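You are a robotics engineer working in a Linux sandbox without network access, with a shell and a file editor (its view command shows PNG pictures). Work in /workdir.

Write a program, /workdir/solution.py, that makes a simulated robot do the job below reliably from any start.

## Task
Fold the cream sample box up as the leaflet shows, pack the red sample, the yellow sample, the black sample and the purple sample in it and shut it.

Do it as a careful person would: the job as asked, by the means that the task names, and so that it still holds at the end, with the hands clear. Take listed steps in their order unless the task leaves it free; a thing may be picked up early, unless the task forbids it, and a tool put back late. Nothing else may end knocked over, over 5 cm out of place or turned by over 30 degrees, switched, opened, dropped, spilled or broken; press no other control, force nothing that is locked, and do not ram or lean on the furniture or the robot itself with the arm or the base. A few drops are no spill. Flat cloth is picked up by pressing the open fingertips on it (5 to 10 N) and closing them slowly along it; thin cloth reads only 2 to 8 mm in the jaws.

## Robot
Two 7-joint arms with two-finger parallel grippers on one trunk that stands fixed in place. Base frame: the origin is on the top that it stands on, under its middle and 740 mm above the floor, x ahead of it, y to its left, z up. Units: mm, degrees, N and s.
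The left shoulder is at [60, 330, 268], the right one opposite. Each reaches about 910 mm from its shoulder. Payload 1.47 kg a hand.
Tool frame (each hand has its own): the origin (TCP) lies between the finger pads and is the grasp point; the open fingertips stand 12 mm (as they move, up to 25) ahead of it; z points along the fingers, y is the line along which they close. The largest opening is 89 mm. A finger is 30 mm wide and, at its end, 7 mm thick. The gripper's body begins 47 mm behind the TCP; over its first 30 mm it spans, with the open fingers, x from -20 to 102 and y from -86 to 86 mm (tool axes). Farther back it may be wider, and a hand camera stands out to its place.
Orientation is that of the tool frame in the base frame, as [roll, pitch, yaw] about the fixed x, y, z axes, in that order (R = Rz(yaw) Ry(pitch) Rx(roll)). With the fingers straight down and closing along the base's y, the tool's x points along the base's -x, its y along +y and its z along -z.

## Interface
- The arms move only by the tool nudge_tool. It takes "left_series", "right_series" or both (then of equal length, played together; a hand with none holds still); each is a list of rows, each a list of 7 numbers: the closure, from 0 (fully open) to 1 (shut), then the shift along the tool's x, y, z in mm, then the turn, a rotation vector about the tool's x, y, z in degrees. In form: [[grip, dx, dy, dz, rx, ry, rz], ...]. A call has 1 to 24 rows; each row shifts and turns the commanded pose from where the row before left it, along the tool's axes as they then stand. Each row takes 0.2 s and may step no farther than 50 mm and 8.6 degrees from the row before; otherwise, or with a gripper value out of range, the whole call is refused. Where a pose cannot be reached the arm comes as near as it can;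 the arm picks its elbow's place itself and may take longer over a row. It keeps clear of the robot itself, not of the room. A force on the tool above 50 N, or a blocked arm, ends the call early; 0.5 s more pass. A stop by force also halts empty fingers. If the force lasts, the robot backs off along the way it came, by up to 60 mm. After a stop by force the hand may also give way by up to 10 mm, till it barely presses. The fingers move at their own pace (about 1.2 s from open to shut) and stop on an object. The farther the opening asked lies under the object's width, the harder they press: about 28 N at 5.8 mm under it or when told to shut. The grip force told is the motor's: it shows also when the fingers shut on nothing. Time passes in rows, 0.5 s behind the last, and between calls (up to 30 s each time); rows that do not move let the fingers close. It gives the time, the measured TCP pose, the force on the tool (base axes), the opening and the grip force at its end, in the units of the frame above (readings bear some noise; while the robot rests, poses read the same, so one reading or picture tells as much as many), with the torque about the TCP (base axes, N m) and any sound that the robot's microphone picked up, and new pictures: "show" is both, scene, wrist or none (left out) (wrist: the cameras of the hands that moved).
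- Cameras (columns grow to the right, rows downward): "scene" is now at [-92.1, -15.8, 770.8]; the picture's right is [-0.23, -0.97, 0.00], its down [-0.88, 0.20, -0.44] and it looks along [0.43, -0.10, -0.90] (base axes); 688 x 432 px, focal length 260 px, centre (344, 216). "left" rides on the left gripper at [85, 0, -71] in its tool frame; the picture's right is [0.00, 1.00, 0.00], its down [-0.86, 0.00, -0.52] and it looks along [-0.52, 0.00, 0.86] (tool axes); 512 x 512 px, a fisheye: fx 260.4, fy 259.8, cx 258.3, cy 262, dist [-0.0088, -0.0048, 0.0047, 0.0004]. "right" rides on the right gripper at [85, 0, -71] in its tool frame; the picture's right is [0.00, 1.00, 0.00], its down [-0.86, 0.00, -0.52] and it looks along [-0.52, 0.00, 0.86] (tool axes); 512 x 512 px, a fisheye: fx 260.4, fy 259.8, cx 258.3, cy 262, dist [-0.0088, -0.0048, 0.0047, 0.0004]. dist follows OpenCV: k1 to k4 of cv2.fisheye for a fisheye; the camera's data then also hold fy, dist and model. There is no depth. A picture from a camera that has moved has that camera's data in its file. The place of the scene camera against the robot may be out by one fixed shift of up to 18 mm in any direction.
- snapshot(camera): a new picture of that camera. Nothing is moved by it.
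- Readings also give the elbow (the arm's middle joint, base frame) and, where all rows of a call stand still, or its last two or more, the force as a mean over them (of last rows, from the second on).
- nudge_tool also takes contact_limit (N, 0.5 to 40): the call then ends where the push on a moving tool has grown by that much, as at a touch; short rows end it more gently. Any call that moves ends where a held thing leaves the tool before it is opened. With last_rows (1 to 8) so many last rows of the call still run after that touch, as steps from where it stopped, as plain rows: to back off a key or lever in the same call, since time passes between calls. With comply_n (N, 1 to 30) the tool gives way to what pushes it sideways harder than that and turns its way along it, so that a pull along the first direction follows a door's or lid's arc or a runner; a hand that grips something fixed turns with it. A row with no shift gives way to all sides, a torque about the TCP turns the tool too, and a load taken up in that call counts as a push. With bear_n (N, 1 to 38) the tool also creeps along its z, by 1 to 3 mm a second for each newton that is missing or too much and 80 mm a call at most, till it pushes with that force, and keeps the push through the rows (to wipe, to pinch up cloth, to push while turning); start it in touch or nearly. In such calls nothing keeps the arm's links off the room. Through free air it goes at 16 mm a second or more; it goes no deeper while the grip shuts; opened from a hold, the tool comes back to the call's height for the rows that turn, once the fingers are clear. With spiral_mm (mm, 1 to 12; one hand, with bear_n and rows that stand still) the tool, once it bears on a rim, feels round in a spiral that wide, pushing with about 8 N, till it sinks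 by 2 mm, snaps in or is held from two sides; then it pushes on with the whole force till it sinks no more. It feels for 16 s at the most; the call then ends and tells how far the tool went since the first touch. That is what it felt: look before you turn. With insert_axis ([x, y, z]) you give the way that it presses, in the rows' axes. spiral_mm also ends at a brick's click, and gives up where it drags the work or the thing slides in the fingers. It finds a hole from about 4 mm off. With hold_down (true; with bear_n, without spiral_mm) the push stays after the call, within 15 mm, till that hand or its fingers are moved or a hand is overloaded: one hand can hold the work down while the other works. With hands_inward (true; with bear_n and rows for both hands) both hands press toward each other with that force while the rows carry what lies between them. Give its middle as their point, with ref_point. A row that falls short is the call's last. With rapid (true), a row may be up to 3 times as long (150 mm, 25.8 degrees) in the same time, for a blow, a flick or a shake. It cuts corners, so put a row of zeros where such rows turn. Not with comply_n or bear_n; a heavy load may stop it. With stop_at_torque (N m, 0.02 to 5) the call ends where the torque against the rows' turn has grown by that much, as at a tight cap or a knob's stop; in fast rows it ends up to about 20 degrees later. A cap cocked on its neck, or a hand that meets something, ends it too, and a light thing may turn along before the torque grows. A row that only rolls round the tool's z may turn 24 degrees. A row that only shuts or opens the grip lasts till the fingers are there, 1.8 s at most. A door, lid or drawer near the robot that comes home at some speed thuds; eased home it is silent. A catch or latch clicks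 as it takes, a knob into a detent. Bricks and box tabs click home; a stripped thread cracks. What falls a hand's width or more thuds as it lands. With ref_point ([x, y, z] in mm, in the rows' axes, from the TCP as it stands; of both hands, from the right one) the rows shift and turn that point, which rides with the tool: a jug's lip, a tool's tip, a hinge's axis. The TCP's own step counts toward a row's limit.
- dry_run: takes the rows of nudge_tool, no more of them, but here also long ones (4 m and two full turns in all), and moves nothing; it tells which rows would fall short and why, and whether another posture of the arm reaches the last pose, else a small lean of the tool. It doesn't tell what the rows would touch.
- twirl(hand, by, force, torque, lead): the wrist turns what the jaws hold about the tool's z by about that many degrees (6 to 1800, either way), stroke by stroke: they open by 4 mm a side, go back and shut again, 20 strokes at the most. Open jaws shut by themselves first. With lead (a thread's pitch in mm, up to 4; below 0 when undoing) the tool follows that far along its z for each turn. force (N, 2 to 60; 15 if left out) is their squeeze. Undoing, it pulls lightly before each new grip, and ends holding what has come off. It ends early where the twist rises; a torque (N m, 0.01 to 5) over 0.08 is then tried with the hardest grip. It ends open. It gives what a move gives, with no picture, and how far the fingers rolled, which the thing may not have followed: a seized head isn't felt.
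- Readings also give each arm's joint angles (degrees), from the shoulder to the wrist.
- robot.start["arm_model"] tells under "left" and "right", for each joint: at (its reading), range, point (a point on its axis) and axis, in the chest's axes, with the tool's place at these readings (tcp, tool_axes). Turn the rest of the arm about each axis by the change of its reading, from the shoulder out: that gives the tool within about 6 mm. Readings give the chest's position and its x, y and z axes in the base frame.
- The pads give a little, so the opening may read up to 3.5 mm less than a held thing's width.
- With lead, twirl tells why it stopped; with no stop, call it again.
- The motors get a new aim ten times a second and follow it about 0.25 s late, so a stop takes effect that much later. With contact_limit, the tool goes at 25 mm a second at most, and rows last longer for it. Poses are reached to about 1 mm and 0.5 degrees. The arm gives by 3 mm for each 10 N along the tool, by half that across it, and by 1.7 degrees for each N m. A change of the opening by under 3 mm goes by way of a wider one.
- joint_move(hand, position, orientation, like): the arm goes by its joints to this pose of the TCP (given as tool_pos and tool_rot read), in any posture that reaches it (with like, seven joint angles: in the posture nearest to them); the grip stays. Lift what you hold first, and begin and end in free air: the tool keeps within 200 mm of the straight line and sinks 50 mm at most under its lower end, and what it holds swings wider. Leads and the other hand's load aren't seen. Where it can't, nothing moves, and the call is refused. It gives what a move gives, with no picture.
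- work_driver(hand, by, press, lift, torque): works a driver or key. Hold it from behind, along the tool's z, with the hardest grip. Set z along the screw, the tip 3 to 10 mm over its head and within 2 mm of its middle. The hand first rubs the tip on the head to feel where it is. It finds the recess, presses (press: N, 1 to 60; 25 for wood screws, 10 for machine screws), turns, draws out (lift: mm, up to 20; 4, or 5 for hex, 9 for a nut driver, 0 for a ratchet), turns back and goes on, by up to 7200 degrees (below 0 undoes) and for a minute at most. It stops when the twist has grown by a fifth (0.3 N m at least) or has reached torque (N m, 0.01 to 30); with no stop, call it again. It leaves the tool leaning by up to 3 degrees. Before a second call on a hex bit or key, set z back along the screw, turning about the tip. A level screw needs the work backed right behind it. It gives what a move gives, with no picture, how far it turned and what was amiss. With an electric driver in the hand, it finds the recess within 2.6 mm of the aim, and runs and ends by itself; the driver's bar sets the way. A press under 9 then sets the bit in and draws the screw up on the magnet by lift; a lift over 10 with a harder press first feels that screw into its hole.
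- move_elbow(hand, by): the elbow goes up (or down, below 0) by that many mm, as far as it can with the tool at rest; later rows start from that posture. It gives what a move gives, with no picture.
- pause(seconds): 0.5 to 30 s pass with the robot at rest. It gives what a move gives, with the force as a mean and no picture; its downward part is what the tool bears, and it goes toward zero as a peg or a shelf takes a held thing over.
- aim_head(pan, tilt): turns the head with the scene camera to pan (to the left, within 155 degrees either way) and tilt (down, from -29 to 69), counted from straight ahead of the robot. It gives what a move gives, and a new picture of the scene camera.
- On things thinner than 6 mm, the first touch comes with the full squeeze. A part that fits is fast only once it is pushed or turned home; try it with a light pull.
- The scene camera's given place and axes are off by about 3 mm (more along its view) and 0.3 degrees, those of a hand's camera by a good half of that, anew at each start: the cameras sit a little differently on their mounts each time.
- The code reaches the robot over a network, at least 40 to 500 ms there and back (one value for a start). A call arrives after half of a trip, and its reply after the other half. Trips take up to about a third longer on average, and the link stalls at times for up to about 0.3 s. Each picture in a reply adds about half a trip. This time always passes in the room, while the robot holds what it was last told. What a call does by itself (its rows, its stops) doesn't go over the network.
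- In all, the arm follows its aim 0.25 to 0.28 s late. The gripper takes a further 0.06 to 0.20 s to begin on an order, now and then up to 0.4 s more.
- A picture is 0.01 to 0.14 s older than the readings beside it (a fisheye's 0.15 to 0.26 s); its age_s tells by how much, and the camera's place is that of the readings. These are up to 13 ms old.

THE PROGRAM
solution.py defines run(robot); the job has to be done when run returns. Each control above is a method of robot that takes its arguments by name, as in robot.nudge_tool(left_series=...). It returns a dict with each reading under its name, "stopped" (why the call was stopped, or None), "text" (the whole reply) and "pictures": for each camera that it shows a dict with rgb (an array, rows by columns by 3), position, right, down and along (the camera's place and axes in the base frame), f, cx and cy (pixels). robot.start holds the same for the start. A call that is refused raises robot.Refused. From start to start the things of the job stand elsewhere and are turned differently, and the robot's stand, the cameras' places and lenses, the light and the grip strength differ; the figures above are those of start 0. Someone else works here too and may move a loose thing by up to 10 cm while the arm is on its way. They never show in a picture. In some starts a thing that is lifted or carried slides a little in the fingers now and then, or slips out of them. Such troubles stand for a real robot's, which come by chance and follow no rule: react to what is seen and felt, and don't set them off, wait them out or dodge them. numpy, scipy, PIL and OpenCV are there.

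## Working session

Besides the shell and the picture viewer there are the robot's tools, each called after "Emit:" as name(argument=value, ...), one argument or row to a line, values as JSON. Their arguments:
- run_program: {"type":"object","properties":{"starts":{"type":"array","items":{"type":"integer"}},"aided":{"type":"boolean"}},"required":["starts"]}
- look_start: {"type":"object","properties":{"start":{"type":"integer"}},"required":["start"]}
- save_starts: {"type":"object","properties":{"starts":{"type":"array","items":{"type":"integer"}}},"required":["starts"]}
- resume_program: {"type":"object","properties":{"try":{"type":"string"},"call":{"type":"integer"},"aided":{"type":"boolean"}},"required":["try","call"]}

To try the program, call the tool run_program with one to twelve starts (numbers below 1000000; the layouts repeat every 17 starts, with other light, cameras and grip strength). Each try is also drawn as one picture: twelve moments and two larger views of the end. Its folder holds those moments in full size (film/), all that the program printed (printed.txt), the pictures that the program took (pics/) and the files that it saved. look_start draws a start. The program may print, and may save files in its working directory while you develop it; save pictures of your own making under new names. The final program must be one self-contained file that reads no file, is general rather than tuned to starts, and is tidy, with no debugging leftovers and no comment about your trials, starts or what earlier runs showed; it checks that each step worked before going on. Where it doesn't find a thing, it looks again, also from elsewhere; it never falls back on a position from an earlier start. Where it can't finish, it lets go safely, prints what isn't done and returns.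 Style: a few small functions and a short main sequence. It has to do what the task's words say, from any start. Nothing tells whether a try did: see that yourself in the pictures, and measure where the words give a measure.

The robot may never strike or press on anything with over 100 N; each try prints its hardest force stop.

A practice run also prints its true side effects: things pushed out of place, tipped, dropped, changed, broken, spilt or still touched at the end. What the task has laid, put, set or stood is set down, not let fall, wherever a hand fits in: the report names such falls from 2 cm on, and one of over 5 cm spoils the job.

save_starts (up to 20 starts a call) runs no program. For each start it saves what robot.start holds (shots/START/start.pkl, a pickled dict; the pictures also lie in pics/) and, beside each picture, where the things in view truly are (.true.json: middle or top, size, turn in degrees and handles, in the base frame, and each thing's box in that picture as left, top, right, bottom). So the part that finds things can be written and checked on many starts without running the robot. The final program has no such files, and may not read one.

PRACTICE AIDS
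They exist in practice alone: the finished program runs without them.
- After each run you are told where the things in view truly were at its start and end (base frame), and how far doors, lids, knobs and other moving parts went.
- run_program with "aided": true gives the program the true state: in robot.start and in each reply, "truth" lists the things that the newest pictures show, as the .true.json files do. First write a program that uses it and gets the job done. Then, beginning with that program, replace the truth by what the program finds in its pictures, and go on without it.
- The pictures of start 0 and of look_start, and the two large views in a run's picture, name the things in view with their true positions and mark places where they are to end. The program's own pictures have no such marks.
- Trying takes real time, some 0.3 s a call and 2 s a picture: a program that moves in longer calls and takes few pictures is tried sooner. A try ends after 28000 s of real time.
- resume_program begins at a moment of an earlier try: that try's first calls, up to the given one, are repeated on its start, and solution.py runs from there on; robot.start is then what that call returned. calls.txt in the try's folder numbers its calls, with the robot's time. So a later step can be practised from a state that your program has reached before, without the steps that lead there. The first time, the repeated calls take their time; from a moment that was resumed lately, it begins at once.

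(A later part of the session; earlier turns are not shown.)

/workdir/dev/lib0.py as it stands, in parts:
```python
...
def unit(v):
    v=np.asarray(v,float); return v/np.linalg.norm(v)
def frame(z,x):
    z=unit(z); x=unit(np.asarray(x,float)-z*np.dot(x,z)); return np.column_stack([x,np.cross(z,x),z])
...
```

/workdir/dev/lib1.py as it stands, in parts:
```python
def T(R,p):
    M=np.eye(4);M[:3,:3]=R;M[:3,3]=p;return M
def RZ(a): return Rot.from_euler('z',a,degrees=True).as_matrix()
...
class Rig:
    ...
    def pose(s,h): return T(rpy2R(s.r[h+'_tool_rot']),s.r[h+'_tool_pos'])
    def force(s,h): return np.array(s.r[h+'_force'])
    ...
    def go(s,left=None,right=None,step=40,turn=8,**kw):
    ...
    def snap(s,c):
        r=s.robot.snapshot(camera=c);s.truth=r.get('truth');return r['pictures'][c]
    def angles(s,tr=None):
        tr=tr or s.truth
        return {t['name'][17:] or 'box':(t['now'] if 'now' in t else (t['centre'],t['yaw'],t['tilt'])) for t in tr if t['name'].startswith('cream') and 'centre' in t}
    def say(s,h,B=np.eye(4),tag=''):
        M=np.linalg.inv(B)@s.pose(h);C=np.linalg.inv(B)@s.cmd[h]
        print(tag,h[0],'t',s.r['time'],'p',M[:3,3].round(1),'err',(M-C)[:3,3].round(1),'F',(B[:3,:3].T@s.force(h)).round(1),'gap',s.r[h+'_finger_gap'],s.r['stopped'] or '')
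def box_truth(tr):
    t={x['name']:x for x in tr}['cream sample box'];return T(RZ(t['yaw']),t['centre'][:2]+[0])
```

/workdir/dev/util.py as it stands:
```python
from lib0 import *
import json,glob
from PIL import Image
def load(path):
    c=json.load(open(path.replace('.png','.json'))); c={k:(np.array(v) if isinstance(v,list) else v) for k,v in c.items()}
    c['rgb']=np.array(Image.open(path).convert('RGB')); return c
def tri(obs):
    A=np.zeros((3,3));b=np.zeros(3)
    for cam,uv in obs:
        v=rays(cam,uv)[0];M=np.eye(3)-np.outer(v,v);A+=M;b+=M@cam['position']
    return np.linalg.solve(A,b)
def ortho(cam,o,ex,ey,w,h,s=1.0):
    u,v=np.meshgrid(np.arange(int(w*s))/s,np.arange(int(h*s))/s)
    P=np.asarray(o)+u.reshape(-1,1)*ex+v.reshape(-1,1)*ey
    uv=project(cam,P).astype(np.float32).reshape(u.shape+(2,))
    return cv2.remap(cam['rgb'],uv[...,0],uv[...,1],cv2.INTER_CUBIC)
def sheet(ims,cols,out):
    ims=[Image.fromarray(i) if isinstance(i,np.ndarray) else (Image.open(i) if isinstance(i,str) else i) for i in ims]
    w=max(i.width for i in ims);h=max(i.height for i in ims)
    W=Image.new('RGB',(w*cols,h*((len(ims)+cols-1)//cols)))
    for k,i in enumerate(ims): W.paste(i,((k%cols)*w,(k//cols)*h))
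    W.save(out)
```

Emit:
resume_program(
  try="005_start10",
  call=10,
)

```text
start 10: the program crashed; ended at 29 s after 6 calls; force stops 0; side effects: none; picture: runs/006_start10/film.png
truly, at the start (base frame, mm): cream sample box middle [273.0, -157.0, 2.0], turned 95.0 degrees; red sample middle [185.0, 116.0, 18.0], turned -53.0 degrees; cream sample box inside top [271.0, -158.0, 3.0], turned 95.0 degrees; yellow sample middle [231.0, 55.0, 18.0], turned -53.0 degrees; black sample middle [245.0, 162.0, 18.0], turned -53.0 degrees; purple sample middle [291.0, 101.0, 18.0], turned -53.0 degrees; sample board middle [238.0, 109.0, 4.0], turned -53.0 degrees; cream sample box front wall middle [362.0, -150.0, 2.0], turned to -0.0 degrees (shut 90.0, open 0.0); cream sample box wall top middle [387.0, -148.0, 2.0], turned to -0.0 degrees (shut 90.0, open 0.0); cream sample box inner wall middle [413.0, -145.0, 2.0], turned to 0.0 degrees (shut 90.0, open 0.0); cream sample box right front ear middle [355.0, -41.0, 2.0], turned to -0.0 degrees (shut 90.0, open 0.0); cream sample box left front ear middle [374.0, -258.0, 2.0], turned to -0.0 degrees (shut 90.0, open 0.0); cream sample box right side middle [263.0, -49.0, 2.0], turned to 0.0 degrees (shut 90.0, open 0.0); cream sample box left side middle [282.0, -266.0, 2.0], turned to 0.0 degrees (shut 90.0, open 0.0); cream sample box back wall middle [184.0, -165.0, 2.0], turned to -0.0 degrees (shut 90.0, open 0.0); cream sample box right back ear middle [175.0, -56.0, 2.0], turned to 0.0 degrees (shut 90.0, open 0.0)
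truly, at the end (base frame, mm): cream sample box middle [273.0, -157.0, 2.0], turned 95.0 degrees; red sample middle [185.0, 116.0, 18.0], turned -53.0 degrees; cream sample box inside top [271.0, -158.0, 3.0], turned 95.0 degrees; yellow sample middle [231.0, 55.0, 18.0], turned -53.0 degrees; black sample middle [245.0, 162.0, 18.0], turned -53.0 degrees; purple sample middle [291.0, 101.0, 18.0], turned -53.0 degrees; cream sample box front wall middle [362.0, -150.0, 2.0], turned to -0.0 degrees (shut 90.0, open 0.0); cream sample box left side middle [282.0, -266.0, 2.0], turned to 0.0 degrees (shut 90.0, open 0.0); cream sample box back wall middle [184.0, -165.0, 2.0], turned to -0.0 degrees (shut 90.0, open 0.0); cream sample box wall top middle [387.0, -148.0, 2.0], turned to -0.0 degrees (shut 90.0, open 0.0); cream sample box left front ear middle [374.0, -258.0, 2.0], turned to -0.0 degrees (shut 90.0, open 0.0); cream sample box left back ear middle [194.0, -273.0, 2.0], turned to 0.0 degrees (shut 90.0, open 0.0); cream sample box right side middle [263.0, -49.0, 2.0], turned to 0.0 degrees (shut 90.0, open 0.0); cream sample box inner wall middle [413.0, -145.0, 2.0], turned to 0.0 degrees (shut 90.0, open 0.0); cream sample box right front ear middle [355.0, -41.0, 2.0], turned to -0.0 degrees (shut 90.0, open 0.0); cream sample box right back ear middle [175.0, -56.0, 2.0], turned to 0.0 degrees (shut 90.0, open 0.0)
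truly, parts that move: cream sample box front wall turns from 90 (shut) to 0 (open) degrees: -0 at the start, -0 to -0 on the way, -0 at the end; cream sample box wall top turns from 90 (shut) to 0 (open) degrees: -0 at the start, -0 to -0 on the way, -0 at the end; cream sample box inner wall turns from 90 (shut) to 0 (open) degrees: 0 at the start, 0 to 0 on the way, 0 at the end; cream sample box right front ear turns from 90 (shut) to 0 (open) degrees: -0 at the start, -0 to -0 on the way, -0 at the end; cream sample box left front ear turns from 90 (shut) to 0 (open) degrees: -0 at the start, -0 to -0 on the way, -0 at the end; cream sample box right side turns from 90 (shut) to 0 (open) degrees: 0 at the start, 0 to 0 on the way, 0 at the end; cream sample box left side turns from 90 (shut) to 0 (open) degrees: 0 at the start, 0 to 0 on the way, 0 at the end; cream sample box back wall turns from 90 (shut) to 0 (open) degrees: -0 at the start, -0 to -0 on the way, -0 at the end
Traceback (most recent call last):
  File "solution.py", line 91, in run
    print([(t['name'],t.get('centre'),t.get('size')) for t in r['truth']])
                                                              ~^^^^^^^^^
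KeyError: 'truth'
```

```bash
cd /workdir/dev; python3 -c "
from util import *
fs=sorted(glob.glob('../runs/006_start10/pics/0*_scene.png'))
sheet(fs[-6:],2,'/tmp/a.png')"
```

```text
(no output)
```

View /tmp/a.png

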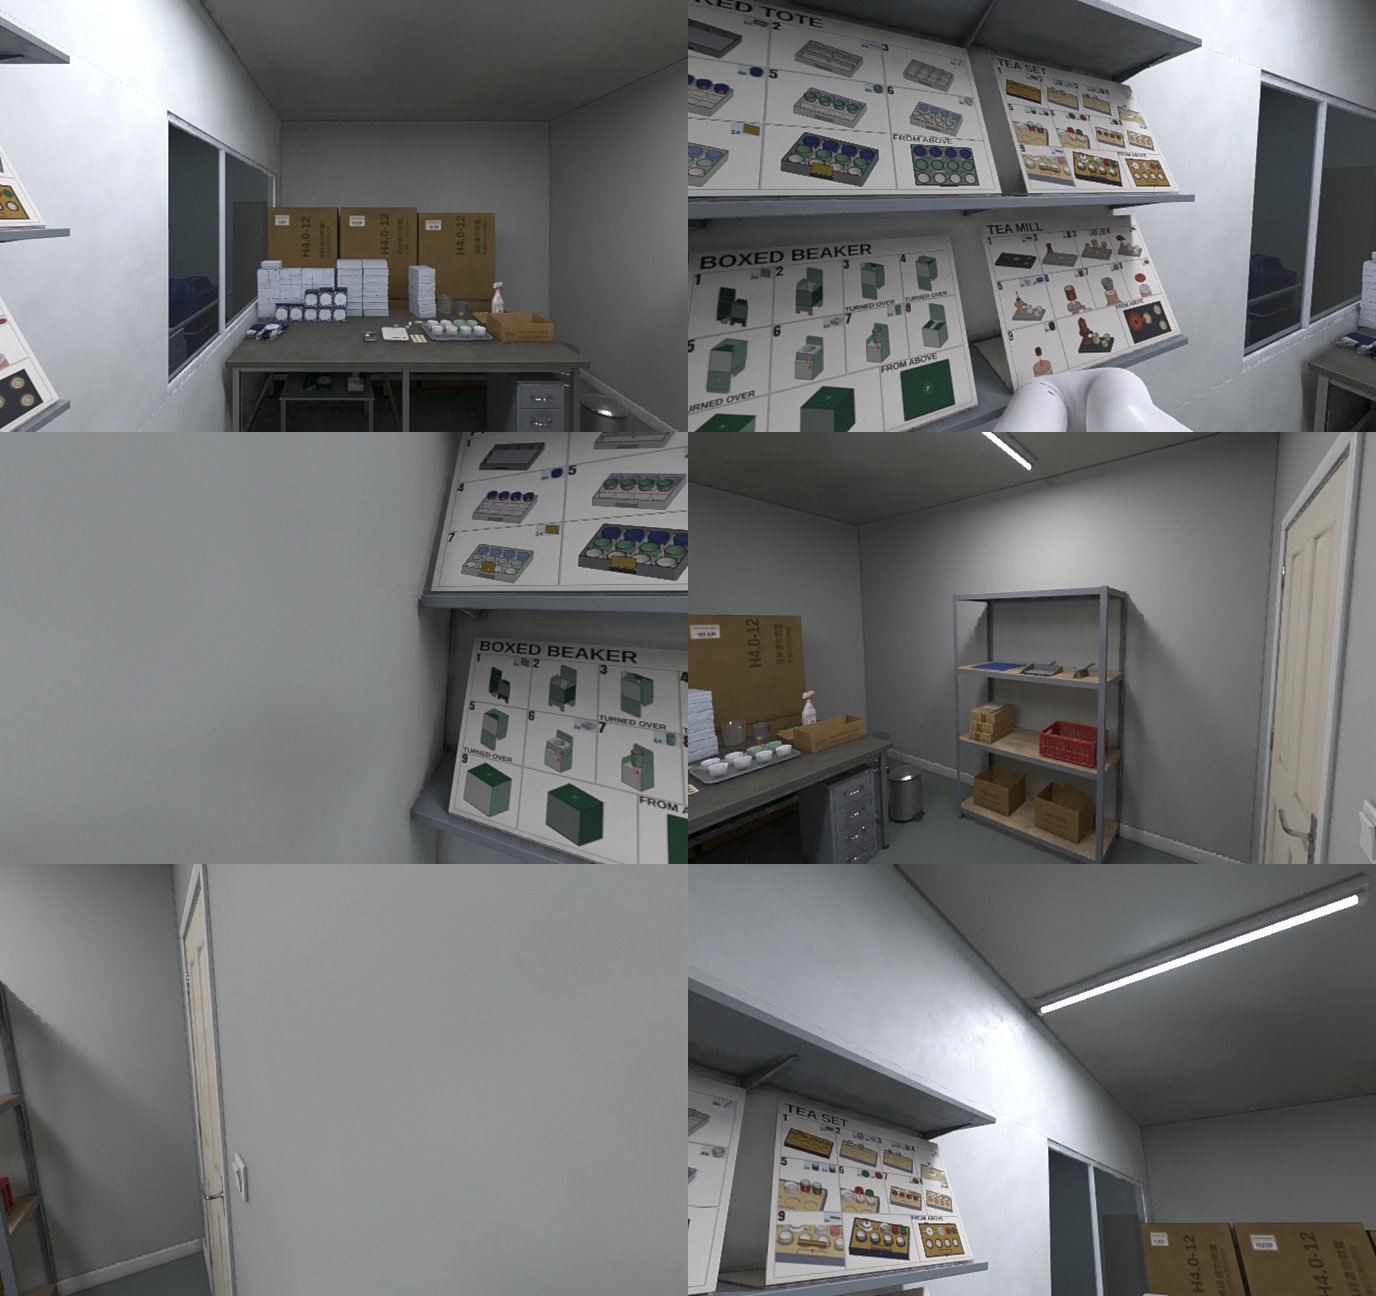

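```bash
cd /workdir/dev && cat > lib2.py <<'EOF'

class Kin:
    def __init__(s,start,h):
        m=start['arm_model'][h];c=np.array(start['chest position'])
        s.at=np.array(m['at']);s.lim=np.array(m['range']);s.pt=np.array(m['point'])+c
        s.ax=np.array([unit(a) for a in m['axis']]);s.M=T(frame(m['tool_axes'][2],m['tool_axes'][0]),np.array(m['tcp'])+c)
        s.K=[np.array([[0,-a[2],a[1]],[a[2],0,-a[0]],[-a[1],a[0],0]]) for a in s.ax]
        s.sign=1 if h=='right' else -1
    def fk(s,q):
        R=np.eye(3);p=np.zeros(3);P=[];A=[]
        for i,d in enumerate(np.radians(q-s.at)):
            P.append(R@s.pt[i]+p);A.append(R@s.ax[i]);K=s.K[i]
            Ri=np.eye(3)+np.sin(d)*K+(1-np.cos(d))*K@K
            p=p+R@(s.pt[i]-Ri@s.pt[i]);R=R@Ri
        return T(R,p)@s.M,np.array(P),np.array(A)
    def ik(s,M,q,ref=None,n=60):
        q=np.array(q,float)
        for it in range(n):
            F,P,A=s.fk(q)
            e=np.r_[(M[:3,3]-F[:3,3])/300,Rot.from_matrix(M[:3,:3]@F[:3,:3].T).as_rotvec()]
            J=np.vstack([np.cross(A,F[:3,3]-P).T/300,A.T]);Ji=J.T@np.linalg.inv(J@J.T+1e-3*np.eye(6))
            dq=Ji@e
            if it<n-10: dq+=(np.eye(7)-Ji@J)@np.radians(np.array([0,0,-q[2],0,0,0,0]))*0.3
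            q=np.clip(q+np.degrees(dq*min(1,0.4/max(np.abs(dq).max(),1e-9))),s.lim[:,0]+3,s.lim[:,1]-3)
        return q,np.linalg.norm(e)*300
    def natural(s,M):
        d=M[:3,3]-M[:3,2]*250-s.pt[0];a=np.degrees(np.arctan2(d[1],d[0]))*s.ax[0][2]
        sols=[s.ik(M,[a,10,0,130,0,50,j]) for j in(0,-110,110)]
        return min(sols,key=lambda t:t[1]*10+abs(t[0][6])*0.05+abs(t[0][4])*0.1)
EOF
cat > t1.py <<'EOF'
def run(robot):
    g=Rig(robot);B=box_truth(robot.start['truth']);K={h:Kin(robot.start,h) for h in('left','right')}
    def P(p,z=(0,0,-1),x=(0,1,0),tip=24.4):
        R=frame(z,x);return B@T(R,np.array(p)-R[:,2]*tip)
    def jump(h,M):
        q,e=K[h].natural(M);g.jump(h,M,q);print(q.round(),e,g.r[h+'_joint angles'],g.r['stopped'])
    g.go(right=[(None,1)],left=[(None,1)])
    zr=(0.4,0,-1);xr=(0,-1,0);zl=(-0.6,0,-1);xl=(0,-1,0)
    jump('left',P((220,0,100),zl,xl))
    jump('right',P((-20,0,60),zr,xr))
    g.go(right=P((-20,0,14),zr,xr))
    g.go(right=P((-20,0,-5),zr,xr),step=2,contact_limit=3);g.say('right',B,'touch')
    g.go(right=g.cmd['right']);g.say('right',B,'zero')
    M=g.cmd['right'].copy();M[2,3]-=2
    g.go(right=M);g.say('right',B,'2mm')
    g.go(right=M);g.say('right',B,'zero')
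    g.go(right=M);g.say('right',B,'zero')
    g.go(left=P((155,0,14),zl,xl));g.say('right',B,'other');g.say('left',B)
    g.go(left=P((155,0,-5),zl,xl),step=2,contact_limit=3);g.say('left',B,'touch');g.say('right',B,'other')
    g.snap('scene');print(g.angles());g.snap('left');g.snap('right')
EOF
cat lib0.py lib1.py lib2.py t1.py > ../solution.py;  python3 -c "
exec(open('../solution.py').read())
import pickle
d=pickle.load(open('../shots/4/start.pkl','rb'))
for h in ('left','right'):
    k=Kin(d,h);print(k.fk(np.array(d[h+'_joint angles']))[0].round(2))
    print(k.fk(np.zeros(7)))
    print(k.natural(T(frame((0,0,-1),(1,0,0)),(300,0,50))))
"
```

```text
[[ -1.     0.     0.   391.41]
 [  0.     1.     0.   375.41]
 [ -0.     0.    -1.   342.59]
 [  0.     0.     0.     1.  ]]
(array([[-9.99999970e-01,  2.44753036e-04, -3.19069490e-05,
        -4.11395391e+01],
       [-2.44754833e-04, -9.99999968e-01,  5.63394127e-05,
         3.29818182e+02],
       [-3.18931587e-05,  5.63472204e-05,  9.99999998e-01,
         1.15047608e+03],
       [ 0.00000000e+00,  0.00000000e+00,  0.00000000e+00,
         1.00000000e+00]]), array([[  59.9       ,  329.8       ,  268.1       ],
       [  59.9       ,  329.8       ,  268.1       ],
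       [  59.98980752,  329.75954509,  561.12238873],
       [ 112.44972118,  329.83071684,  561.17131405],
       [  34.96390569,  329.80603448,  903.70049206],
       [  34.96390569,  329.80603448,  903.70049206],
       [ -41.09468761,  329.82474415, 1000.67605617]]), array([[ 0.00000000e+00,  0.00000000e+00, -1.00000000e+00],
       [-3.13497825e-05,  1.00000000e+00,  0.00000000e+00],
       [-2.16538979e-05,  2.20579493e-05, -1.00000000e+00],
       [-5.16756447e-05,  9.99999999e-01, -1.81072688e-07],
       [ 4.25787494e-05, -6.22777147e-05, -9.99999997e-01],
       [-1.13621779e-04,  9.99999992e-01, -5.00331531e-05],
       [ 3.19069490e-05, -5.63394127e-05, -9.99999998e-01]]))
(array([5.39529821e+01, 7.50905719e+00, 3.23126312e-03, 1.41802325e+02,
       8.52029365e-03, 3.06904461e+01, 5.39550143e+01]), np.float64(2.458057210283289e-13))
[[ -1.    -0.     0.   462.74]
 [ -0.     1.    -0.     9.37]
 [ -0.    -0.    -1.   308.67]
 [  0.     0.     0.     1.  ]]
(array([[-9.99999998e-01, -5.99107838e-05,  1.22211915e-05,
        -4.11135961e+01],
       [ 5.99114133e-05, -9.99999997e-01,  5.15163932e-05,
        -3.30146959e+02],
       [ 1.22181051e-05,  5.15171253e-05,  9.99999999e-01,
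         1.15046012e+03],
       [ 0.00000000e+00,  0.00000000e+00,  0.00000000e+00,
         1.00000000e+00]]), array([[  59.9       , -330.2       ,  268.1       ],
       [  59.9       , -330.2       ,  268.1       ],
       [  59.89624155, -330.18391981,  561.17807787],
       [ 112.3927798 , -330.17192883,  561.12038924],
       [  34.90274974, -330.16948406,  903.65350477],
       [  34.90274974, -330.16948406,  903.65350477],
       [ -41.10044688, -330.15467859, 1000.66012251]]), array([[ 0.00000000e+00,  0.00000000e+00,  1.00000000e+00],
       [-4.51724404e-05,  9.99999999e-01,  0.00000000e+00],
       [ 1.44607015e-05,  4.99507942e-05,  9.99999999e-01],
       [ 4.22488779e-05,  9.99999999e-01, -1.66723777e-05],
       [-6.79608348e-05,  1.22450025e-05,  9.99999998e-01],
       [ 1.23232171e-04,  9.99999992e-01, -1.78271220e-05],
       [ 1.22211915e-05,  5.15163932e-05,  9.99999999e-01]]))
(array([5.39754633e+01, 7.56694241e+00, 3.25015585e-03, 1.41705689e+02,
       3.05687472e-03, 3.07266684e+01, 5.39742006e+01]), np.float64(2.132718684125252e-13))
```

Emit:
run_program(
  starts=[4],
  aided=true,
)

```text
start 4: the program ran to its end; ended at 22 s after 14 calls; force stops 0; side effects: sample box is still touched; picture: runs/007_start4/film.png
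truly, at the start (base frame, mm): cream sample box middle [273.0, -27.0, 2.0], turned 79.0 degrees; red sample middle [479.0, 189.0, 18.0], turned 60.0 degrees; cream sample box inside top [271.0, -27.0, 3.0], turned 79.0 degrees; yellow sample middle [518.0, 254.0, 18.0], turned 60.0 degrees; black sample middle [414.0, 227.0, 18.0], turned 60.0 degrees; purple sample middle [452.0, 293.0, 18.0], turned 60.0 degrees; cream sample box inner wall middle [411.0, -55.0, 2.0], turned to -0.0 degrees (shut 90.0, open 0.0); cream sample box right front ear middle [384.0, 62.0, 2.0], turned to -0.0 degrees (shut 90.0, open 0.0); cream sample box wall top middle [386.0, -50.0, 2.0], turned to -0.0 degrees (shut 90.0, open 0.0); cream sample box front wall middle [360.0, -44.0, 2.0], turned to -0.0 degrees (shut 90.0, open 0.0); cream sample box right side middle [294.0, 80.0, 2.0], turned to 0.0 degrees (shut 90.0, open 0.0); cream sample box left front ear middle [341.0, -152.0, 2.0], turned to -0.0 degrees (shut 90.0, open 0.0); sample board middle [466.0, 241.0, 4.0], turned 60.0 degrees; cream sample box left side middle [251.0, -134.0, 2.0], turned to 0.0 degrees (shut 90.0, open 0.0); cream sample box right back ear middle [207.0, 97.0, 2.0], turned to 0.0 degrees (shut 90.0, open 0.0); cream sample box back wall middle [185.0, -10.0, 2.0], turned to -0.0 degrees (shut 90.0, open 0.0)
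truly, at the end (base frame, mm): cream sample box middle [273.0, -27.0, 2.0], turned 79.0 degrees; red sample middle [479.0, 189.0, 18.0], turned 60.0 degrees; cream sample box inside top [271.0, -26.0, 3.0], turned 79.0 degrees; yellow sample middle [518.0, 254.0, 18.0], turned 60.0 degrees; black sample middle [414.0, 227.0, 18.0], turned 60.0 degrees; purple sample middle [452.0, 293.0, 18.0], turned 60.0 degrees; cream sample box right side middle [294.0, 80.0, 2.0], turned to 0.0 degrees (shut 90.0, open 0.0); cream sample box left side middle [252.0, -134.0, 2.0], turned to 0.0 degrees (shut 90.0, open 0.0); cream sample box front wall middle [361.0, -44.0, 2.0], turned to 0.0 degrees (shut 90.0, open 0.0); cream sample box back wall middle [185.0, -9.0, 2.0], turned to 0.0 degrees (shut 90.0, open 0.0); cream sample box right back ear middle [207.0, 97.0, 2.0], turned to 0.0 degrees (shut 90.0, open 0.0); cream sample box right front ear middle [384.0, 62.0, 2.0], turned to -0.0 degrees (shut 90.0, open 0.0); cream sample box wall top middle [386.0, -49.0, 2.0], turned to -0.0 degrees (shut 90.0, open 0.0); cream sample box left back ear middle [165.0, -116.0, 2.0], turned to 0.0 degrees (shut 90.0, open 0.0); cream sample box left front ear middle [342.0, -152.0, 2.0], turned to 0.0 degrees (shut 90.0, open 0.0); cream sample box inner wall middle [411.0, -54.0, 2.0], turned to -0.0 degrees (shut 90.0, open 0.0)
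truly, parts that move: cream sample box inner wall turns from 90 (shut) to 0 (open) degrees: -0 at the start, -0 to -0 on the way, -0 at the end; cream sample box right front ear turns from 90 (shut) to 0 (open) degrees: -0 at the start, -0 to -0 on the way, -0 at the end; cream sample box wall top turns from 90 (shut) to 0 (open) degrees: -0 at the start, -0 to -0 on the way, -0 at the end; cream sample box front wall turns from 90 (shut) to 0 (open) degrees: -0 at the start, -0 to -0 on the way, 0 at the end; cream sample box right side turns from 90 (shut) to 0 (open) degrees: 0 at the start, 0 to 0 on the way, 0 at the end; cream sample box left front ear turns from 90 (shut) to 0 (open) degrees: -0 at the start, -0 to -0 on the way, 0 at the end; cream sample box left side turns from 90 (shut) to 0 (open) degrees: 0 at the start, 0 to 0 on the way, 0 at the end; cream sample box right back ear turns from 90 (shut) to 0 (open) degrees: 0 at the start, 0 to 0 on the way, 0 at the end
[  7. -24.  -0. 162.  41.  52. -32.] 2.543814387840085e-13 [7.8, -24.4, -0.7, 162.5, 40.1, 51.8, -32.0] None
[ 56. -15.  -0. 166.  46.  12.  23.] 2.8660895609307467e-13 [53.9, -15.0, 1.9, 166.3, 47.1, 12.4, 21.8] None
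touch r t 12.9 p [-28.9  -0.2  27.2] err [0. 0. 0.] F [-0.  -0.3  1.8] gap 0.0 stopped in row 7 (right hand): the force on the tool changed by as much as was asked; the commanded pose now lies on the row's line, as far along as the tool got
zero r t 13.9 p [-28.9  -0.2  27.3] err [0.  0.  0.1] F [ 0.9 -0.1  1.1] gap 0.0 
2mm r t 14.8 p [-29.   -0.2  26.7] err [-0.1 -0.   1.5] F [-1.4  1.1  5.1] gap 0.0 
zero r t 15.8 p [-29.   -0.2  26.7] err [-0.1 -0.   1.5] F [-0.2  0.8  5.1] gap 0.0 
zero r t 16.8 p [-29.   -0.2  26.7] err [-0.1 -0.   1.5] F [-2.2 -0.2  5.6] gap 0.0 
other r t 18.2 p [-28.9  -0.2  26.7] err [0.  0.  1.5] F [-1.6  0.7  5.2] gap 0.0 
 l t 18.2 p [167.7  -0.5  34.4] err [ 0.1 -0.5 -0.5] F [-0.3  0.3  0.2] gap 0.1 
touch l t 20.6 p [1.686e+02 1.000e-01 2.330e+01] err [0. 0. 0.] F [-0.6 -0.6  1.5] gap 0.1 stopped in row 8 (left hand): the force on the tool changed by as much as was asked; the commanded pose now lies on the row's line, as far along as the tool got
other r t 20.6 p [-28.9  -0.3  27.1] err [ 0.  -0.1  1.9] F [-0.2  0.7  2.1] gap 0.0 stopped in row 8 (left hand): the force on the tool changed by as much as was asked; the commanded pose now lies on the row's line, as far along as the tool got
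{'box': ([273.0, -27.0, 2.0], 79.0, 0), 'right side': 0.0, 'left side': 0.0, 'front wall': 0.0, 'back wall': 0.0, 'right back ear': 0.0, 'right front ear': -0.0, 'wall top': -0.0, 'left back ear': 0.0, 'left front ear': 0.0, 'inner wall': -0.0}
```

```bash
cd /workdir/dev && cat > exp.py <<'EOF'

np.set_printoptions(suppress=True,linewidth=150)
class Exp(Rig):
    def __init__(s,robot,B=None):
        super().__init__(robot);s.K=None;s.B=B
        if 'arm_model' in robot.start: s.K={h:Kin(robot.start,h) for h in('left','right')}
    def P(s,p,z=(0,0,-1),x=(0,1,0),tip=23.5,off=(0,0)):
        R=frame(z,x);return s.B@T(R,np.array(p)-R@np.array([off[0],off[1],tip]))
    def nat(s,h,M):
        q,e=s.K[h].natural(M);s.jump(h,M,q)
        if e>1 or s.r['stopped']:print('JUMP',q.round(),e,s.r['stopped'])
    def st(s,h,tag='',keys=None,cam=None):
        M=np.linalg.inv(s.B)@s.pose(h);C=np.linalg.inv(s.B)@s.cmd[h]
        a=''
        if cam: s.snap(cam);a=s.angles()
        elif s.r.get('truth'): a=s.angles(s.r['truth'])
        if a and keys is not None: a={k:v for k,v in a.items() if any(x in k for x in keys)}
        st=s.r['stopped'] or ''
        snd=[l for l in s.r['text'].split('\n') if 'sound' in l or 'click' in l]
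        print(tag,h[0],(M[:3,3]+M[:3,2]*23.5).round(1),'e',(M-C)[:3,3].round(1),'F',(s.B[:3,:3].T@s.force(h)).round(1),a,st[:90],*snd)
    def hold(s,h,n):
        s.go(**{h:[s.cmd[h]]*3},bear_n=n,hold_down=True)
EOF
cat > t1.py <<'EOF'
def run(robot):
    g=Exp(robot,T(RZ(79),(273,-27,0)));P=g.P
    g.hold('right',12);g.st('right','hold')
    zl=(0,0,-1);xl=(0,-1,0)
    g.go(left=[P((160,0,15),zl,xl),(P((150,0,15),zl,xl,off=(0,0)),1)])
    zl=(0,0,-1);xl=(1,0,0)
    g.go(left=P((160,0,8),zl,xl))
    g.go(left=P((160,0,-4),zl,xl),step=2,contact_limit=2);g.st('left','table');g.st('right')
    z=(np.linalg.inv(g.B)@g.pose('left'))[2,3]-23.5+0.6
    g.go(left=P((160,0,z),zl,xl))
    g.go(left=P((140,0,z),zl,xl),step=1.5,contact_limit=4);g.st('left','edge');g.st('right')
    x=(np.linalg.inv(g.B)@g.pose('left'))[0,3]
    for a in (3,8,15,25,40,60,80,95):
        r=np.radians(a)
        g.go(left=[P((x-0.7-45*(1-np.cos(r)),0,z+45*np.sin(r)*(1 if a<30 else 0.7)),zl,xl)]*2,step=3)
        g.st('left',a,['right side','box'],'scene')
    g.go(left=P((x+10,0,40),zl,xl));g.st('left','rel',['right','box'],'scene')
    g.r=robot.pause(seconds=10);g.st('left','rel',['right','box'],'scene')
EOF
cat lib0.py lib1.py lib2.py exp.py t1.py > ../solution.py
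```

```text
(no output)
```

Emit:
resume_program(
  try="007_start4",
  call=10,
  aided=true,
)

```text
start 4: the program ran to its end; ended at 60 s after 26 calls; force stops 0; side effects: sample box is still touched; picture: runs/008_start4/film.png
truly, at the start (base frame, mm): cream sample box middle [273.0, -27.0, 2.0], turned 79.0 degrees; red sample middle [479.0, 189.0, 18.0], turned 60.0 degrees; cream sample box inside top [271.0, -27.0, 3.0], turned 79.0 degrees; yellow sample middle [518.0, 254.0, 18.0], turned 60.0 degrees; black sample middle [414.0, 227.0, 18.0], turned 60.0 degrees; purple sample middle [452.0, 293.0, 18.0], turned 60.0 degrees; cream sample box inner wall middle [411.0, -55.0, 2.0], turned to -0.0 degrees (shut 90.0, open 0.0); cream sample box right front ear middle [384.0, 62.0, 2.0], turned to -0.0 degrees (shut 90.0, open 0.0); cream sample box wall top middle [386.0, -50.0, 2.0], turned to -0.0 degrees (shut 90.0, open 0.0); cream sample box front wall middle [360.0, -44.0, 2.0], turned to -0.0 degrees (shut 90.0, open 0.0); cream sample box right side middle [294.0, 80.0, 2.0], turned to 0.0 degrees (shut 90.0, open 0.0); cream sample box left front ear middle [341.0, -152.0, 2.0], turned to -0.0 degrees (shut 90.0, open 0.0); sample board middle [466.0, 241.0, 4.0], turned 60.0 degrees; cream sample box left side middle [251.0, -134.0, 2.0], turned to 0.0 degrees (shut 90.0, open 0.0); cream sample box right back ear middle [207.0, 97.0, 2.0], turned to 0.0 degrees (shut 90.0, open 0.0); cream sample box back wall middle [185.0, -10.0, 2.0], turned to -0.0 degrees (shut 90.0, open 0.0)
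truly, at the end (base frame, mm): cream sample box middle [274.0, -26.0, 2.0], turned 79.0 degrees; red sample middle [479.0, 189.0, 18.0], turned 60.0 degrees; cream sample box inside top [272.0, -25.0, 3.0], turned 79.0 degrees; yellow sample middle [518.0, 254.0, 18.0], turned 60.0 degrees; black sample middle [414.0, 227.0, 18.0], turned 60.0 degrees; purple sample middle [452.0, 293.0, 18.0], turned 60.0 degrees; cream sample box right side middle [295.0, 82.0, 2.0], turned to 0.6 degrees (shut 90.0, open 0.0); cream sample box left side middle [252.0, -133.0, 2.0], turned to 0.0 degrees (shut 90.0, open 0.0); cream sample box front wall middle [361.0, -43.0, 2.0], turned to 0.0 degrees (shut 90.0, open 0.0); cream sample box back wall middle [186.0, -8.0, 2.0], turned to 0.0 degrees (shut 90.0, open 0.0); cream sample box right back ear middle [208.0, 99.0, 2.0], turned to 0.0 degrees (shut 90.0, open 0.0); cream sample box wall top middle [387.0, -48.0, 2.0], turned to -0.0 degrees (shut 90.0, open 0.0); cream sample box right front ear middle [385.0, 63.0, 2.0], turned to -0.0 degrees (shut 90.0, open 0.0); cream sample box left back ear middle [165.0, -115.0, 2.0], turned to 0.0 degrees (shut 90.0, open 0.0); cream sample box left front ear middle [342.0, -150.0, 2.0], turned to 0.0 degrees (shut 90.0, open 0.0); cream sample box inner wall middle [411.0, -53.0, 2.0], turned to -0.0 degrees (shut 90.0, open 0.0)
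truly, parts that move: cream sample box inner wall turns from 90 (shut) to 0 (open) degrees: -0 at the start, -0 to -0 on the way, -0 at the end; cream sample box right front ear turns from 90 (shut) to 0 (open) degrees: -0 at the start, -0 to -0 on the way, -0 at the end; cream sample box wall top turns from 90 (shut) to 0 (open) degrees: -0 at the start, -0 to -0 on the way, -0 at the end; cream sample box front wall turns from 90 (shut) to 0 (open) degrees: -0 at the start, -0 to -0 on the way, 0 at the end; cream sample box right side turns from 90 (shut) to 0 (open) degrees: 0 at the start, 0 to 4.9 on the way, 0.6 at the end; cream sample box left front ear turns from 90 (shut) to 0 (open) degrees: -0 at the start, -0 to -0 on the way, 0 at the end; cream sample box left side turns from 90 (shut) to 0 (open) degrees: 0 at the start, 0 to 0 on the way, 0 at the end; cream sample box right back ear turns from 90 (shut) to 0 (open) degrees: 0 at the start, 0 to 0 on the way, 0 at the end
0.6   4.3] e [ 0.4 -0.2  0. ] F [-3.9  1.1 11.8] {'box': ([273.0, -26.0, 2.0], 79.0, 0), 'right side': 0.0, 'left side': 0.0, 'front wall': 0.0, 'back wall': 0.0, 'right back ear': 0.0, 'right front ear': -0.0, 'wall top': -0.0, 'left back ear': 0.0, 'left front ear': 0.0, 'inner wall': -0.0} stopped in row 5 (left hand): the force on the tool changed by as much as was asked; the c
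edge l [147.6   0.5   1.1] e [0. 0. 0.] F [ 1.5 -0.3  0.6] {'box': ([273.0, -26.0, 2.0], 79.0, 0), 'right side': 0.0, 'left side': 0.0, 'front wall': 0.0, 'back wall': 0.0, 'right back ear': 0.0, 'right front ear': -0.0, 'wall top': -0.0, 'left back ear': 0.0, 'left front ear': 0.0, 'inner wall': -0.0} stopped in row 11 (left hand): the force on the tool changed by as much as was asked; the 
 r [-19.2  -0.6   4.3] e [ 0.5 -0.2  0. ] F [-3.4  0.7 11.4] {'box': ([273.0, -26.0, 2.0], 79.0, 0), 'right side': 0.0, 'left side': 0.0, 'front wall': 0.0, 'back wall': 0.0, 'right back ear': 0.0, 'right front ear': -0.0, 'wall top': -0.0, 'left back ear': 0.0, 'left front ear': 0.0, 'inner wall': -0.0} stopped in row 11 (left hand): the force on the tool changed by as much as was asked; the 
3 l [147.3   0.2   3.3] e [ 0.3  0.1 -0.5] F [ 2.7  0.5 -0.1] {'box': ([273.0, -26.0, 2.0], 79.0, 0), 'right side': 0.7} 
8 l [147.2  -0.2   7.5] e [ 0.6 -0.2 -0.2] F [ 2.2  1.  -1.1] {'box': ([273.0, -26.0, 2.0], 79.0, 0), 'right side': 4.9} 
15 l [145.2  -0.4  13.1] e [-0.2 -0.5  0.1] F [-0.1 -0.6  0.3] {'box': ([273.0, -26.0, 2.0], 79.0, 0), 'right side': 0.6} 
25 l [142.8  -0.5  21.1] e [ 0.  -0.6  0.7] F [-0.9 -0.1 -0.4] {'box': ([273.0, -26.0, 2.0], 79.0, 0), 'right side': 0.6} 
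40 l [136.7  -0.6  22. ] e [ 0.3 -0.6  0.4] F [ 0.1 -0.6  0. ] {'box': ([274.0, -26.0, 2.0], 79.0, 0), 'right side': 0.6} 
60 l [124.6  -0.3  29.5] e [ 0.2 -0.3  0.8] F [-0.5  0.4  1.2] {'box': ([274.0, -26.0, 2.0], 79.0, 0), 'right side': 0.6} 
80 l [109.7  -0.3  32.7] e [-0.1 -0.4  0.3] F [-0.2 -0.5  0.2] {'box': ([274.0, -26.0, 2.0], 79.0, 0), 'right side': 0.6} 
95 l [98.6 -0.3 32.8] e [ 0.5 -0.4  0. ] F [-0.1 -0.3  0.1] {'box': ([274.0, -26.0, 2.0], 79.0, 0), 'right side': 0.6} 
rel l [158.3  -0.4  40.3] e [ 0.7 -0.5  0.3] F [-0.1  0.5  0. ] {'box': ([274.0, -26.0, 2.0], 79.0, 0), 'right side': 0.6, 'right back ear': 0.0, 'right front ear': -0.0} 
rel l [158.5  -0.6  40.7] e [ 0.8 -0.7  0.7] F [-0.5  0.4  0.4] {'box': ([274.0, -26.0, 2.0], 79.0, 0), 'right side': 0.6, 'right back ear': 0.0, 'right front ear': -0.0}
```

```bash
cd /workdir/dev && cat > t1.py <<'EOF'
def run(robot):
    g=Exp(robot,T(RZ(79),(273,-27,0)));P=g.P;k=['right side','box']
    g.hold('right',20);g.st('right','hold',k)
    zl=(0,0,-1);xl=(0,-1,0)
    g.go(left=[P((160,0,15),zl,xl),(P((150,0,15),zl,xl,off=(0,0)),1)])
    zl=(0,0,-1);xl=(1,0,0)
    g.go(left=P((160,0,8),zl,xl))
    g.go(left=P((160,0,-4),zl,xl),step=2,contact_limit=2);g.st('left','table',k)
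    z=(np.linalg.inv(g.B)@g.pose('left'))[2,3]-23.5+0.3
    g.go(left=P((160,0,z),zl,xl))
    g.go(left=P((140,0,z),zl,xl),step=1.5,contact_limit=4);g.st('left','edge',k)
    x=(np.linalg.inv(g.B)@g.pose('left'))[0,3]
    for a in (0,3,6,10,15,20,25,30,40,60,80,95):
        r=np.radians(a)
        g.go(left=[P((x-2.5-45*(1-np.cos(r)),0,z+45*np.sin(r)*(1 if a<35 else 0.7)),zl,xl)]*4,step=3)
        g.st('left',a,k)
    g.go(left=P((x+10,0,40),zl,xl));g.st('left','rel',k,'scene')
    g.r=robot.pause(seconds=10);g.st('left','rel',k,'scene')
EOF
cat lib0.py lib1.py lib2.py exp.py t1.py > ../solution.py
```

```text
(no output)
```

Emit:
resume_program(
  try="007_start4",
  call=10,
  aided=true,
)

```text
start 4: the program ran to its end; ended at 66 s after 22 calls; force stops 0; side effects: sample box is still touched; picture: runs/009_start4/film.png
truly, at the start (base frame, mm): cream sample box middle [273.0, -27.0, 2.0], turned 79.0 degrees; red sample middle [479.0, 189.0, 18.0], turned 60.0 degrees; cream sample box inside top [271.0, -27.0, 3.0], turned 79.0 degrees; yellow sample middle [518.0, 254.0, 18.0], turned 60.0 degrees; black sample middle [414.0, 227.0, 18.0], turned 60.0 degrees; purple sample middle [452.0, 293.0, 18.0], turned 60.0 degrees; cream sample box inner wall middle [411.0, -55.0, 2.0], turned to -0.0 degrees (shut 90.0, open 0.0); cream sample box right front ear middle [384.0, 62.0, 2.0], turned to -0.0 degrees (shut 90.0, open 0.0); cream sample box wall top middle [386.0, -50.0, 2.0], turned to -0.0 degrees (shut 90.0, open 0.0); cream sample box front wall middle [360.0, -44.0, 2.0], turned to -0.0 degrees (shut 90.0, open 0.0); cream sample box right side middle [294.0, 80.0, 2.0], turned to 0.0 degrees (shut 90.0, open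 0.0); cream sample box left front ear middle [341.0, -152.0, 2.0], turned to -0.0 degrees (shut 90.0, open 0.0); sample board middle [466.0, 241.0, 4.0], turned 60.0 degrees; cream sample box left side middle [251.0, -134.0, 2.0], turned to 0.0 degrees (shut 90.0, open 0.0); cream sample box right back ear middle [207.0, 97.0, 2.0], turned to 0.0 degrees (shut 90.0, open 0.0); cream sample box back wall middle [185.0, -10.0, 2.0], turned to -0.0 degrees (shut 90.0, open 0.0)
truly, at the end (base frame, mm): cream sample box middle [274.0, -24.0, 2.0], turned 79.0 degrees; red sample middle [479.0, 189.0, 18.0], turned 60.0 degrees; cream sample box inside top [273.0, -23.0, 3.0], turned 79.0 degrees; black sample middle [414.0, 227.0, 18.0], turned 60.0 degrees; purple sample middle [452.0, 293.0, 18.0], turned 60.0 degrees; cream sample box right side middle [296.0, 83.0, 2.0], turned to 0.0 degrees (shut 90.0, open 0.0); cream sample box left side middle [253.0, -131.0, 2.0], turned to 0.1 degrees (shut 90.0, open 0.0); cream sample box front wall middle [362.0, -41.0, 2.0], turned to 0.0 degrees (shut 90.0, open 0.0); cream sample box back wall middle [187.0, -6.0, 2.0], turned to 0.1 degrees (shut 90.0, open 0.0); cream sample box right back ear middle [209.0, 100.0, 2.0], turned to 0.1 degrees (shut 90.0, open 0.0); cream sample box wall top middle [387.0, -46.0, 2.0], turned to -0.0 degrees (shut 90.0, open 0.0); cream sample box right front ear middle [386.0, 65.0, 2.0], turned to -0.0 degrees (shut 90.0, open 0.0); cream sample box left back ear middle [166.0, -113.0, 2.0], turned to 0.2 degrees (shut 90.0, open 0.0); cream sample box left front ear middle [343.0, -149.0, 2.0], turned to -0.0 degrees (shut 90.0, open 0.0); cream sample box inner wall middle [412.0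, -51.0, 2.0], turned to -0.0 degrees (shut 90.0, open 0.0); cream sample box lid middle [104.0, 10.0, 2.0], turned to -0.1 degrees (shut 90.0, open 0.0)
truly, parts that move: cream sample box inner wall turns from 90 (shut) to 0 (open) degrees: -0 at the start, -0 to -0 on the way, -0 at the end; cream sample box right front ear turns from 90 (shut) to 0 (open) degrees: -0 at the start, -0 to -0 on the way, -0 at the end; cream sample box wall top turns from 90 (shut) to 0 (open) degrees: -0 at the start, -0 to -0 on the way, -0 at the end; cream sample box front wall turns from 90 (shut) to 0 (open) degrees: -0 at the start, -0 to -0 on the way, 0 at the end; cream sample box right side turns from 90 (shut) to 0 (open) degrees: 0 at the start, 0 to 8.4 on the way, 0 at the end; cream sample box left front ear turns from 90 (shut) to 0 (open) degrees: -0 at the start, -0 to -0 on the way, -0 at the end; cream sample box left side turns from 90 (shut) to 0 (open) degrees: 0 at the start, 0 to 0.1 on the way, 0.1 at the end; cream sample box right back ear turns from 90 (shut) to 0 (open) degrees: 0 at the start, 0 to 0.1 on the way, 0.1 at the end
hold r [-18.1  -1.2   4. ] e [0. 0. 0.] F [-5.5  1.3 18.2] {'box': ([274.0, -25.0, 2.0], 79.0, 0), 'right side': 0.1} 
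table l [160.5   1.5   1.2] e [0. 0. 0.] F [-0.4 -1.2  0.9] {'box': ([274.0, -25.0, 2.0], 79.0, 0), 'right side': 0.1} stopped in row 5 (left hand): the force on the tool changed by as much as was asked; the c
edge l [149.2  -0.8   1.2] e [0. 0. 0.] F [ 0.8  0.1 -0.7] {'box': ([274.0, -24.0, 2.0], 79.0, 0), 'right side': 0.1} stopped in row 10 (left hand): the force on the tool changed by as much as was asked; the 
0 l [149.2  -0.1   1.4] e [ 2.5 -0.  -0.1] F [ 4.9 -4.1 -0.1] {'box': ([274.0, -24.0, 2.0], 79.0, 0), 'right side': 0.3} 
3 l [149.1   0.1   2.7] e [ 2.5  0.1 -1.2] F [ 7.4 -2.4 -1.3] {'box': ([274.0, -24.0, 2.0], 79.0, 0), 'right side': 2.3} 
6 l [148.8   0.3   5.3] e [ 2.3  0.3 -0.9] F [ 7.  -3.2 -2.2] {'box': ([274.0, -24.0, 2.0], 79.0, 0), 'right side': 5.6} 
10 l [148.3   1.    8. ] e [ 2.3  1.  -1.3] F [ 6.2 -3.  -0.8] {'box': ([274.0, -24.0, 2.0], 79.0, 0), 'right side': 8.4} 
15 l [145.3   1.   13.3] e [0.3 1.  0.2] F [-0.2 -0.2 -0.1] {'box': ([274.0, -24.0, 2.0], 79.0, 0), 'right side': 0.0} 
20 l [144.   -0.1  17. ] e [ 0.2 -0.1  0.1] F [ 0.7 -0.4  0.4] {'box': ([274.0, -24.0, 2.0], 79.0, 0), 'right side': 0.0} 
25 l [141.7   0.4  20.8] e [-0.7  0.4  0.3] F [ 0.6 -0.4  0.4] {'box': ([274.0, -24.0, 2.0], 79.0, 0), 'right side': 0.0} 
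30 l [140.3   0.2  24.2] e [-0.2  0.2  0.2] F [ 0.4 -0.3 -0.7] {'box': ([274.0, -24.0, 2.0], 79.0, 0), 'right side': 0.0} 
40 l [135.7   0.9  22.1] e [-0.4  0.9  0.4] F [-0.3  0.3  0.1] {'box': ([274.0, -24.0, 2.0], 79.0, 0), 'right side': 0.0} 
60 l [124.2   0.7  28.8] e [0.1 0.7 0. ] F [ 1.1  0.7 -0.7] {'box': ([274.0, -24.0, 2.0], 79.0, 0), 'right side': 0.0} 
80 l [109.9   0.7  33. ] e [0.6 0.7 0.5] F [-1.  -1.  -0.1] {'box': ([274.0, -24.0, 2.0], 79.0, 0), 'right side': 0.0} 
95 l [97.4  0.5 33.2] e [-0.2  0.5  0.3] F [ 0.2 -0.9 -0.4] {'box': ([274.0, -24.0, 2.0], 79.0, 0), 'right side': 0.0} 
rel l [159.8   1.3  40.2] e [0.8 1.3 0.2] F [0.5 0.3 0.9] {'box': ([274.0, -24.0, 2.0], 79.0, 0), 'right side': 0.0} 
rel l [159.2   0.8  40.4] e [0.2 0.8 0.4] F [ 0.1 -0.4  0.1] {'box': ([274.0, -24.0, 2.0], 79.0, 0), 'right side': 0.0}
```

```bash
cd /workdir/dev && cat > t1.py <<'EOF'
def run(robot):
    g=Exp(robot,np.eye(4));P=g.P
    Rc=np.array([[0,1,0],[-0.856,0,-0.517],[-0.517,0,0.856]]).T
    g.nat('left',P((420,100,200),(0,0,-1),(1,0,0)))
    g.nat('right',P((420,-200,200),(0,0.7,-0.7),(0,1,0)))
    g.go(left=[(None,1)],right=[(None,0)])
    n=unit([0,1,0]);ex=np.array([1,0,0.])
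    W=np.column_stack([ex,np.cross(n,ex),n]);R=W@np.linalg.inv(Rc); R=frame(R[:,2],R[:,0])
    print(R)
    W=np.column_stack([-ex,np.cross(n,-ex),n]);R2=W@np.linalg.inv(Rc); R2=frame(R2[:,2],R2[:,0])
    if R[2,0]<0:R=R2
    c=np.array([420,-20,205])
    g.nat('right',T(R,c-R@np.array([85,0,-71])+[0,-50,0]))
    g.go(right=T(R,c-R@np.array([85,0,-71])))
    g.go(left=P((420,50,205),(0,-0.0,-1),(0,1,0)));g.snap('right');print(g.r['left_tool_pos'],g.r['left_tool_rot'])
    g.go(left=[(None,0.6)]);g.snap('right')
    g.go(left=P((420,70,205),(0,-0.0,-1),(1,0,0)));g.snap('right');print(g.r['left_tool_pos'],g.r['left_tool_rot'])
    g.go(left=P((420,200,205),(0,-0.0,-1),(0,1,0)));g.snap('right')
    g.go(left=[(None,1)]);g.snap('right')
    g.go(left=P((420,200,205),(0,-0.0,-1),(1,0,0)));g.snap('right')
EOF
cat lib0.py lib1.py lib2.py exp.py t1.py > ../solution.py
```

```text
(no output)
```

Emit:
run_program(
  starts=[13],
)

```text
start 13: the program crashed; ended at 0 s after 1 calls; force stops 0; side effects: none; picture: runs/010_start13/film.png
truly, at the start (base frame, mm): cream sample box middle [196.0, 4.0, 2.0], turned 85.0 degrees; red sample middle [314.0, 256.0, 18.0], turned 155.0 degrees; cream sample box inside top [194.0, 4.0, 3.0], turned 85.0 degrees; yellow sample middle [245.0, 289.0, 18.0], turned 155.0 degrees; black sample middle [282.0, 188.0, 18.0], turned 155.0 degrees; purple sample middle [213.0, 220.0, 18.0], turned 155.0 degrees; cream sample box inner wall middle [336.0, -9.0, 2.0], turned to 0.0 degrees (shut 90.0, open 0.0); cream sample box wall top middle [311.0, -7.0, 2.0], turned to -0.0 degrees (shut 90.0, open 0.0); cream sample box front wall middle [285.0, -5.0, 2.0], turned to -0.0 degrees (shut 90.0, open 0.0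); cream sample box right front ear middle [297.0, 104.0, 2.0], turned to -0.0 degrees (shut 90.0, open 0.0); cream sample box left front ear middle [277.0, -113.0, 2.0], turned to -0.0 degrees (shut 90.0, open 0.0); cream sample box right side middle [206.0, 112.0, 2.0], turned to 0.0 degrees (shut 90.0, open 0.0); folded blue work t-shirt middle [162.0, 714.0, 29.0], turned 91.0 degrees; sample board middle [263.0, 238.0, 4.0], turned 155.0 degrees; folded blue work t-shirt middle [144.0, 709.0, 9.0], turned 89.0 degrees; cream sample box left side middle [186.0, -105.0, 2.0], turned to 0.0 degrees (shut 90.0, open 0.0)
truly, at the end (base frame, mm): cream sample box middle [196.0, 4.0, 2.0], turned 85.0 degrees; red sample middle [314.0, 256.0, 18.0], turned 155.0 degrees; cream sample box inside top [194.0, 4.0, 3.0], turned 85.0 degrees; yellow sample middle [245.0, 289.0, 18.0], turned 155.0 degrees; black sample middle [282.0, 188.0, 18.0], turned 155.0 degrees; purple sample middle [213.0, 220.0, 18.0], turned 155.0 degrees; cream sample box inner wall middle [336.0, -9.0, 2.0], turned to 0.0 degrees (shut 90.0, open 0.0); cream sample box wall top middle [311.0, -7.0, 2.0], turned to -0.0 degrees (shut 90.0, open 0.0); cream sample box front wall middle [285.0, -5.0, 2.0], turned to -0.0 degrees (shut 90.0, open 0.0); cream sample box right front ear middle [297.0, 104.0, 2.0], turned to -0.0 degrees (shut 90.0, open 0.0); cream sample box left front ear middle [277.0, -113.0, 2.0], turned to -0.0 degrees (shut 90.0, open 0.0); cream sample box right side middle [206.0, 112.0, 2.0], turned to 0.0 degrees (shut 90.0, open 0.0); folded blue work t-shirt middle [162.0, 714.0, 29.0], turned 91.0 degrees; sample board middle [263.0, 238.0, 4.0], turned 155.0 degrees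; folded blue work t-shirt middle [144.0, 709.0, 9.0], turned 89.0 degrees; cream sample box left side middle [186.0, -105.0, 2.0], turned to 0.0 degrees (shut 90.0, open 0.0)
truly, parts that move: cream sample box inner wall turns from 90 (shut) to 0 (open) degrees: 0 at the start, 0 to 0 on the way, 0 at the end; cream sample box wall top turns from 90 (shut) to 0 (open) degrees: -0 at the start, -0 to -0 on the way, -0 at the end; cream sample box front wall turns from 90 (shut) to 0 (open) degrees: -0 at the start, -0 to -0 on the way, -0 at the end; cream sample box right front ear turns from 90 (shut) to 0 (open) degrees: -0 at the start, -0 to -0 on the way, -0 at the end; cream sample box left front ear turns from 90 (shut) to 0 (open) degrees: -0 at the start, -0 to -0 on the way, -0 at the end; cream sample box right side turns from 90 (shut) to 0 (open) degrees: 0 at the start, 0 to 0 on the way, 0 at the end; cream sample box left side turns from 90 (shut) to 0 (open) degrees: 0 at the start, 0 to 0 on the way, 0 at the end
Traceback (most recent call last):
  File "solution.py", line 142, in run
    g.nat('left',P((420,100,200),(0,0,-1),(1,0,0)))
    ~~~~~^^^^^^^^^^^^^^^^^^^^^^^^^^^^^^^^^^^^^^^^^^
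  File "solution.py", line 126, in nat
    q,e=s.K[h].natural(M);s.jump(h,M,q)
                          ~~~~~~^^^^^^^
  File "solution.py", line 77, in jump
    s.r=s.robot.joint_move(hand=h,position=M[:3,3].tolist(),orientation=R2rpy(M[:3,:3]),**kw);s.cmd[h]=M.copy()
        ~~~~~~~~~~~~~~~~~~^^^^^^^^^^^^^^^^^^^^^^^^^^^^^^^^^^^^^^^^^^^^^^^^^^^^^^^^^^^^^^^^^^^
Refused: it found no way there; nothing moved
```

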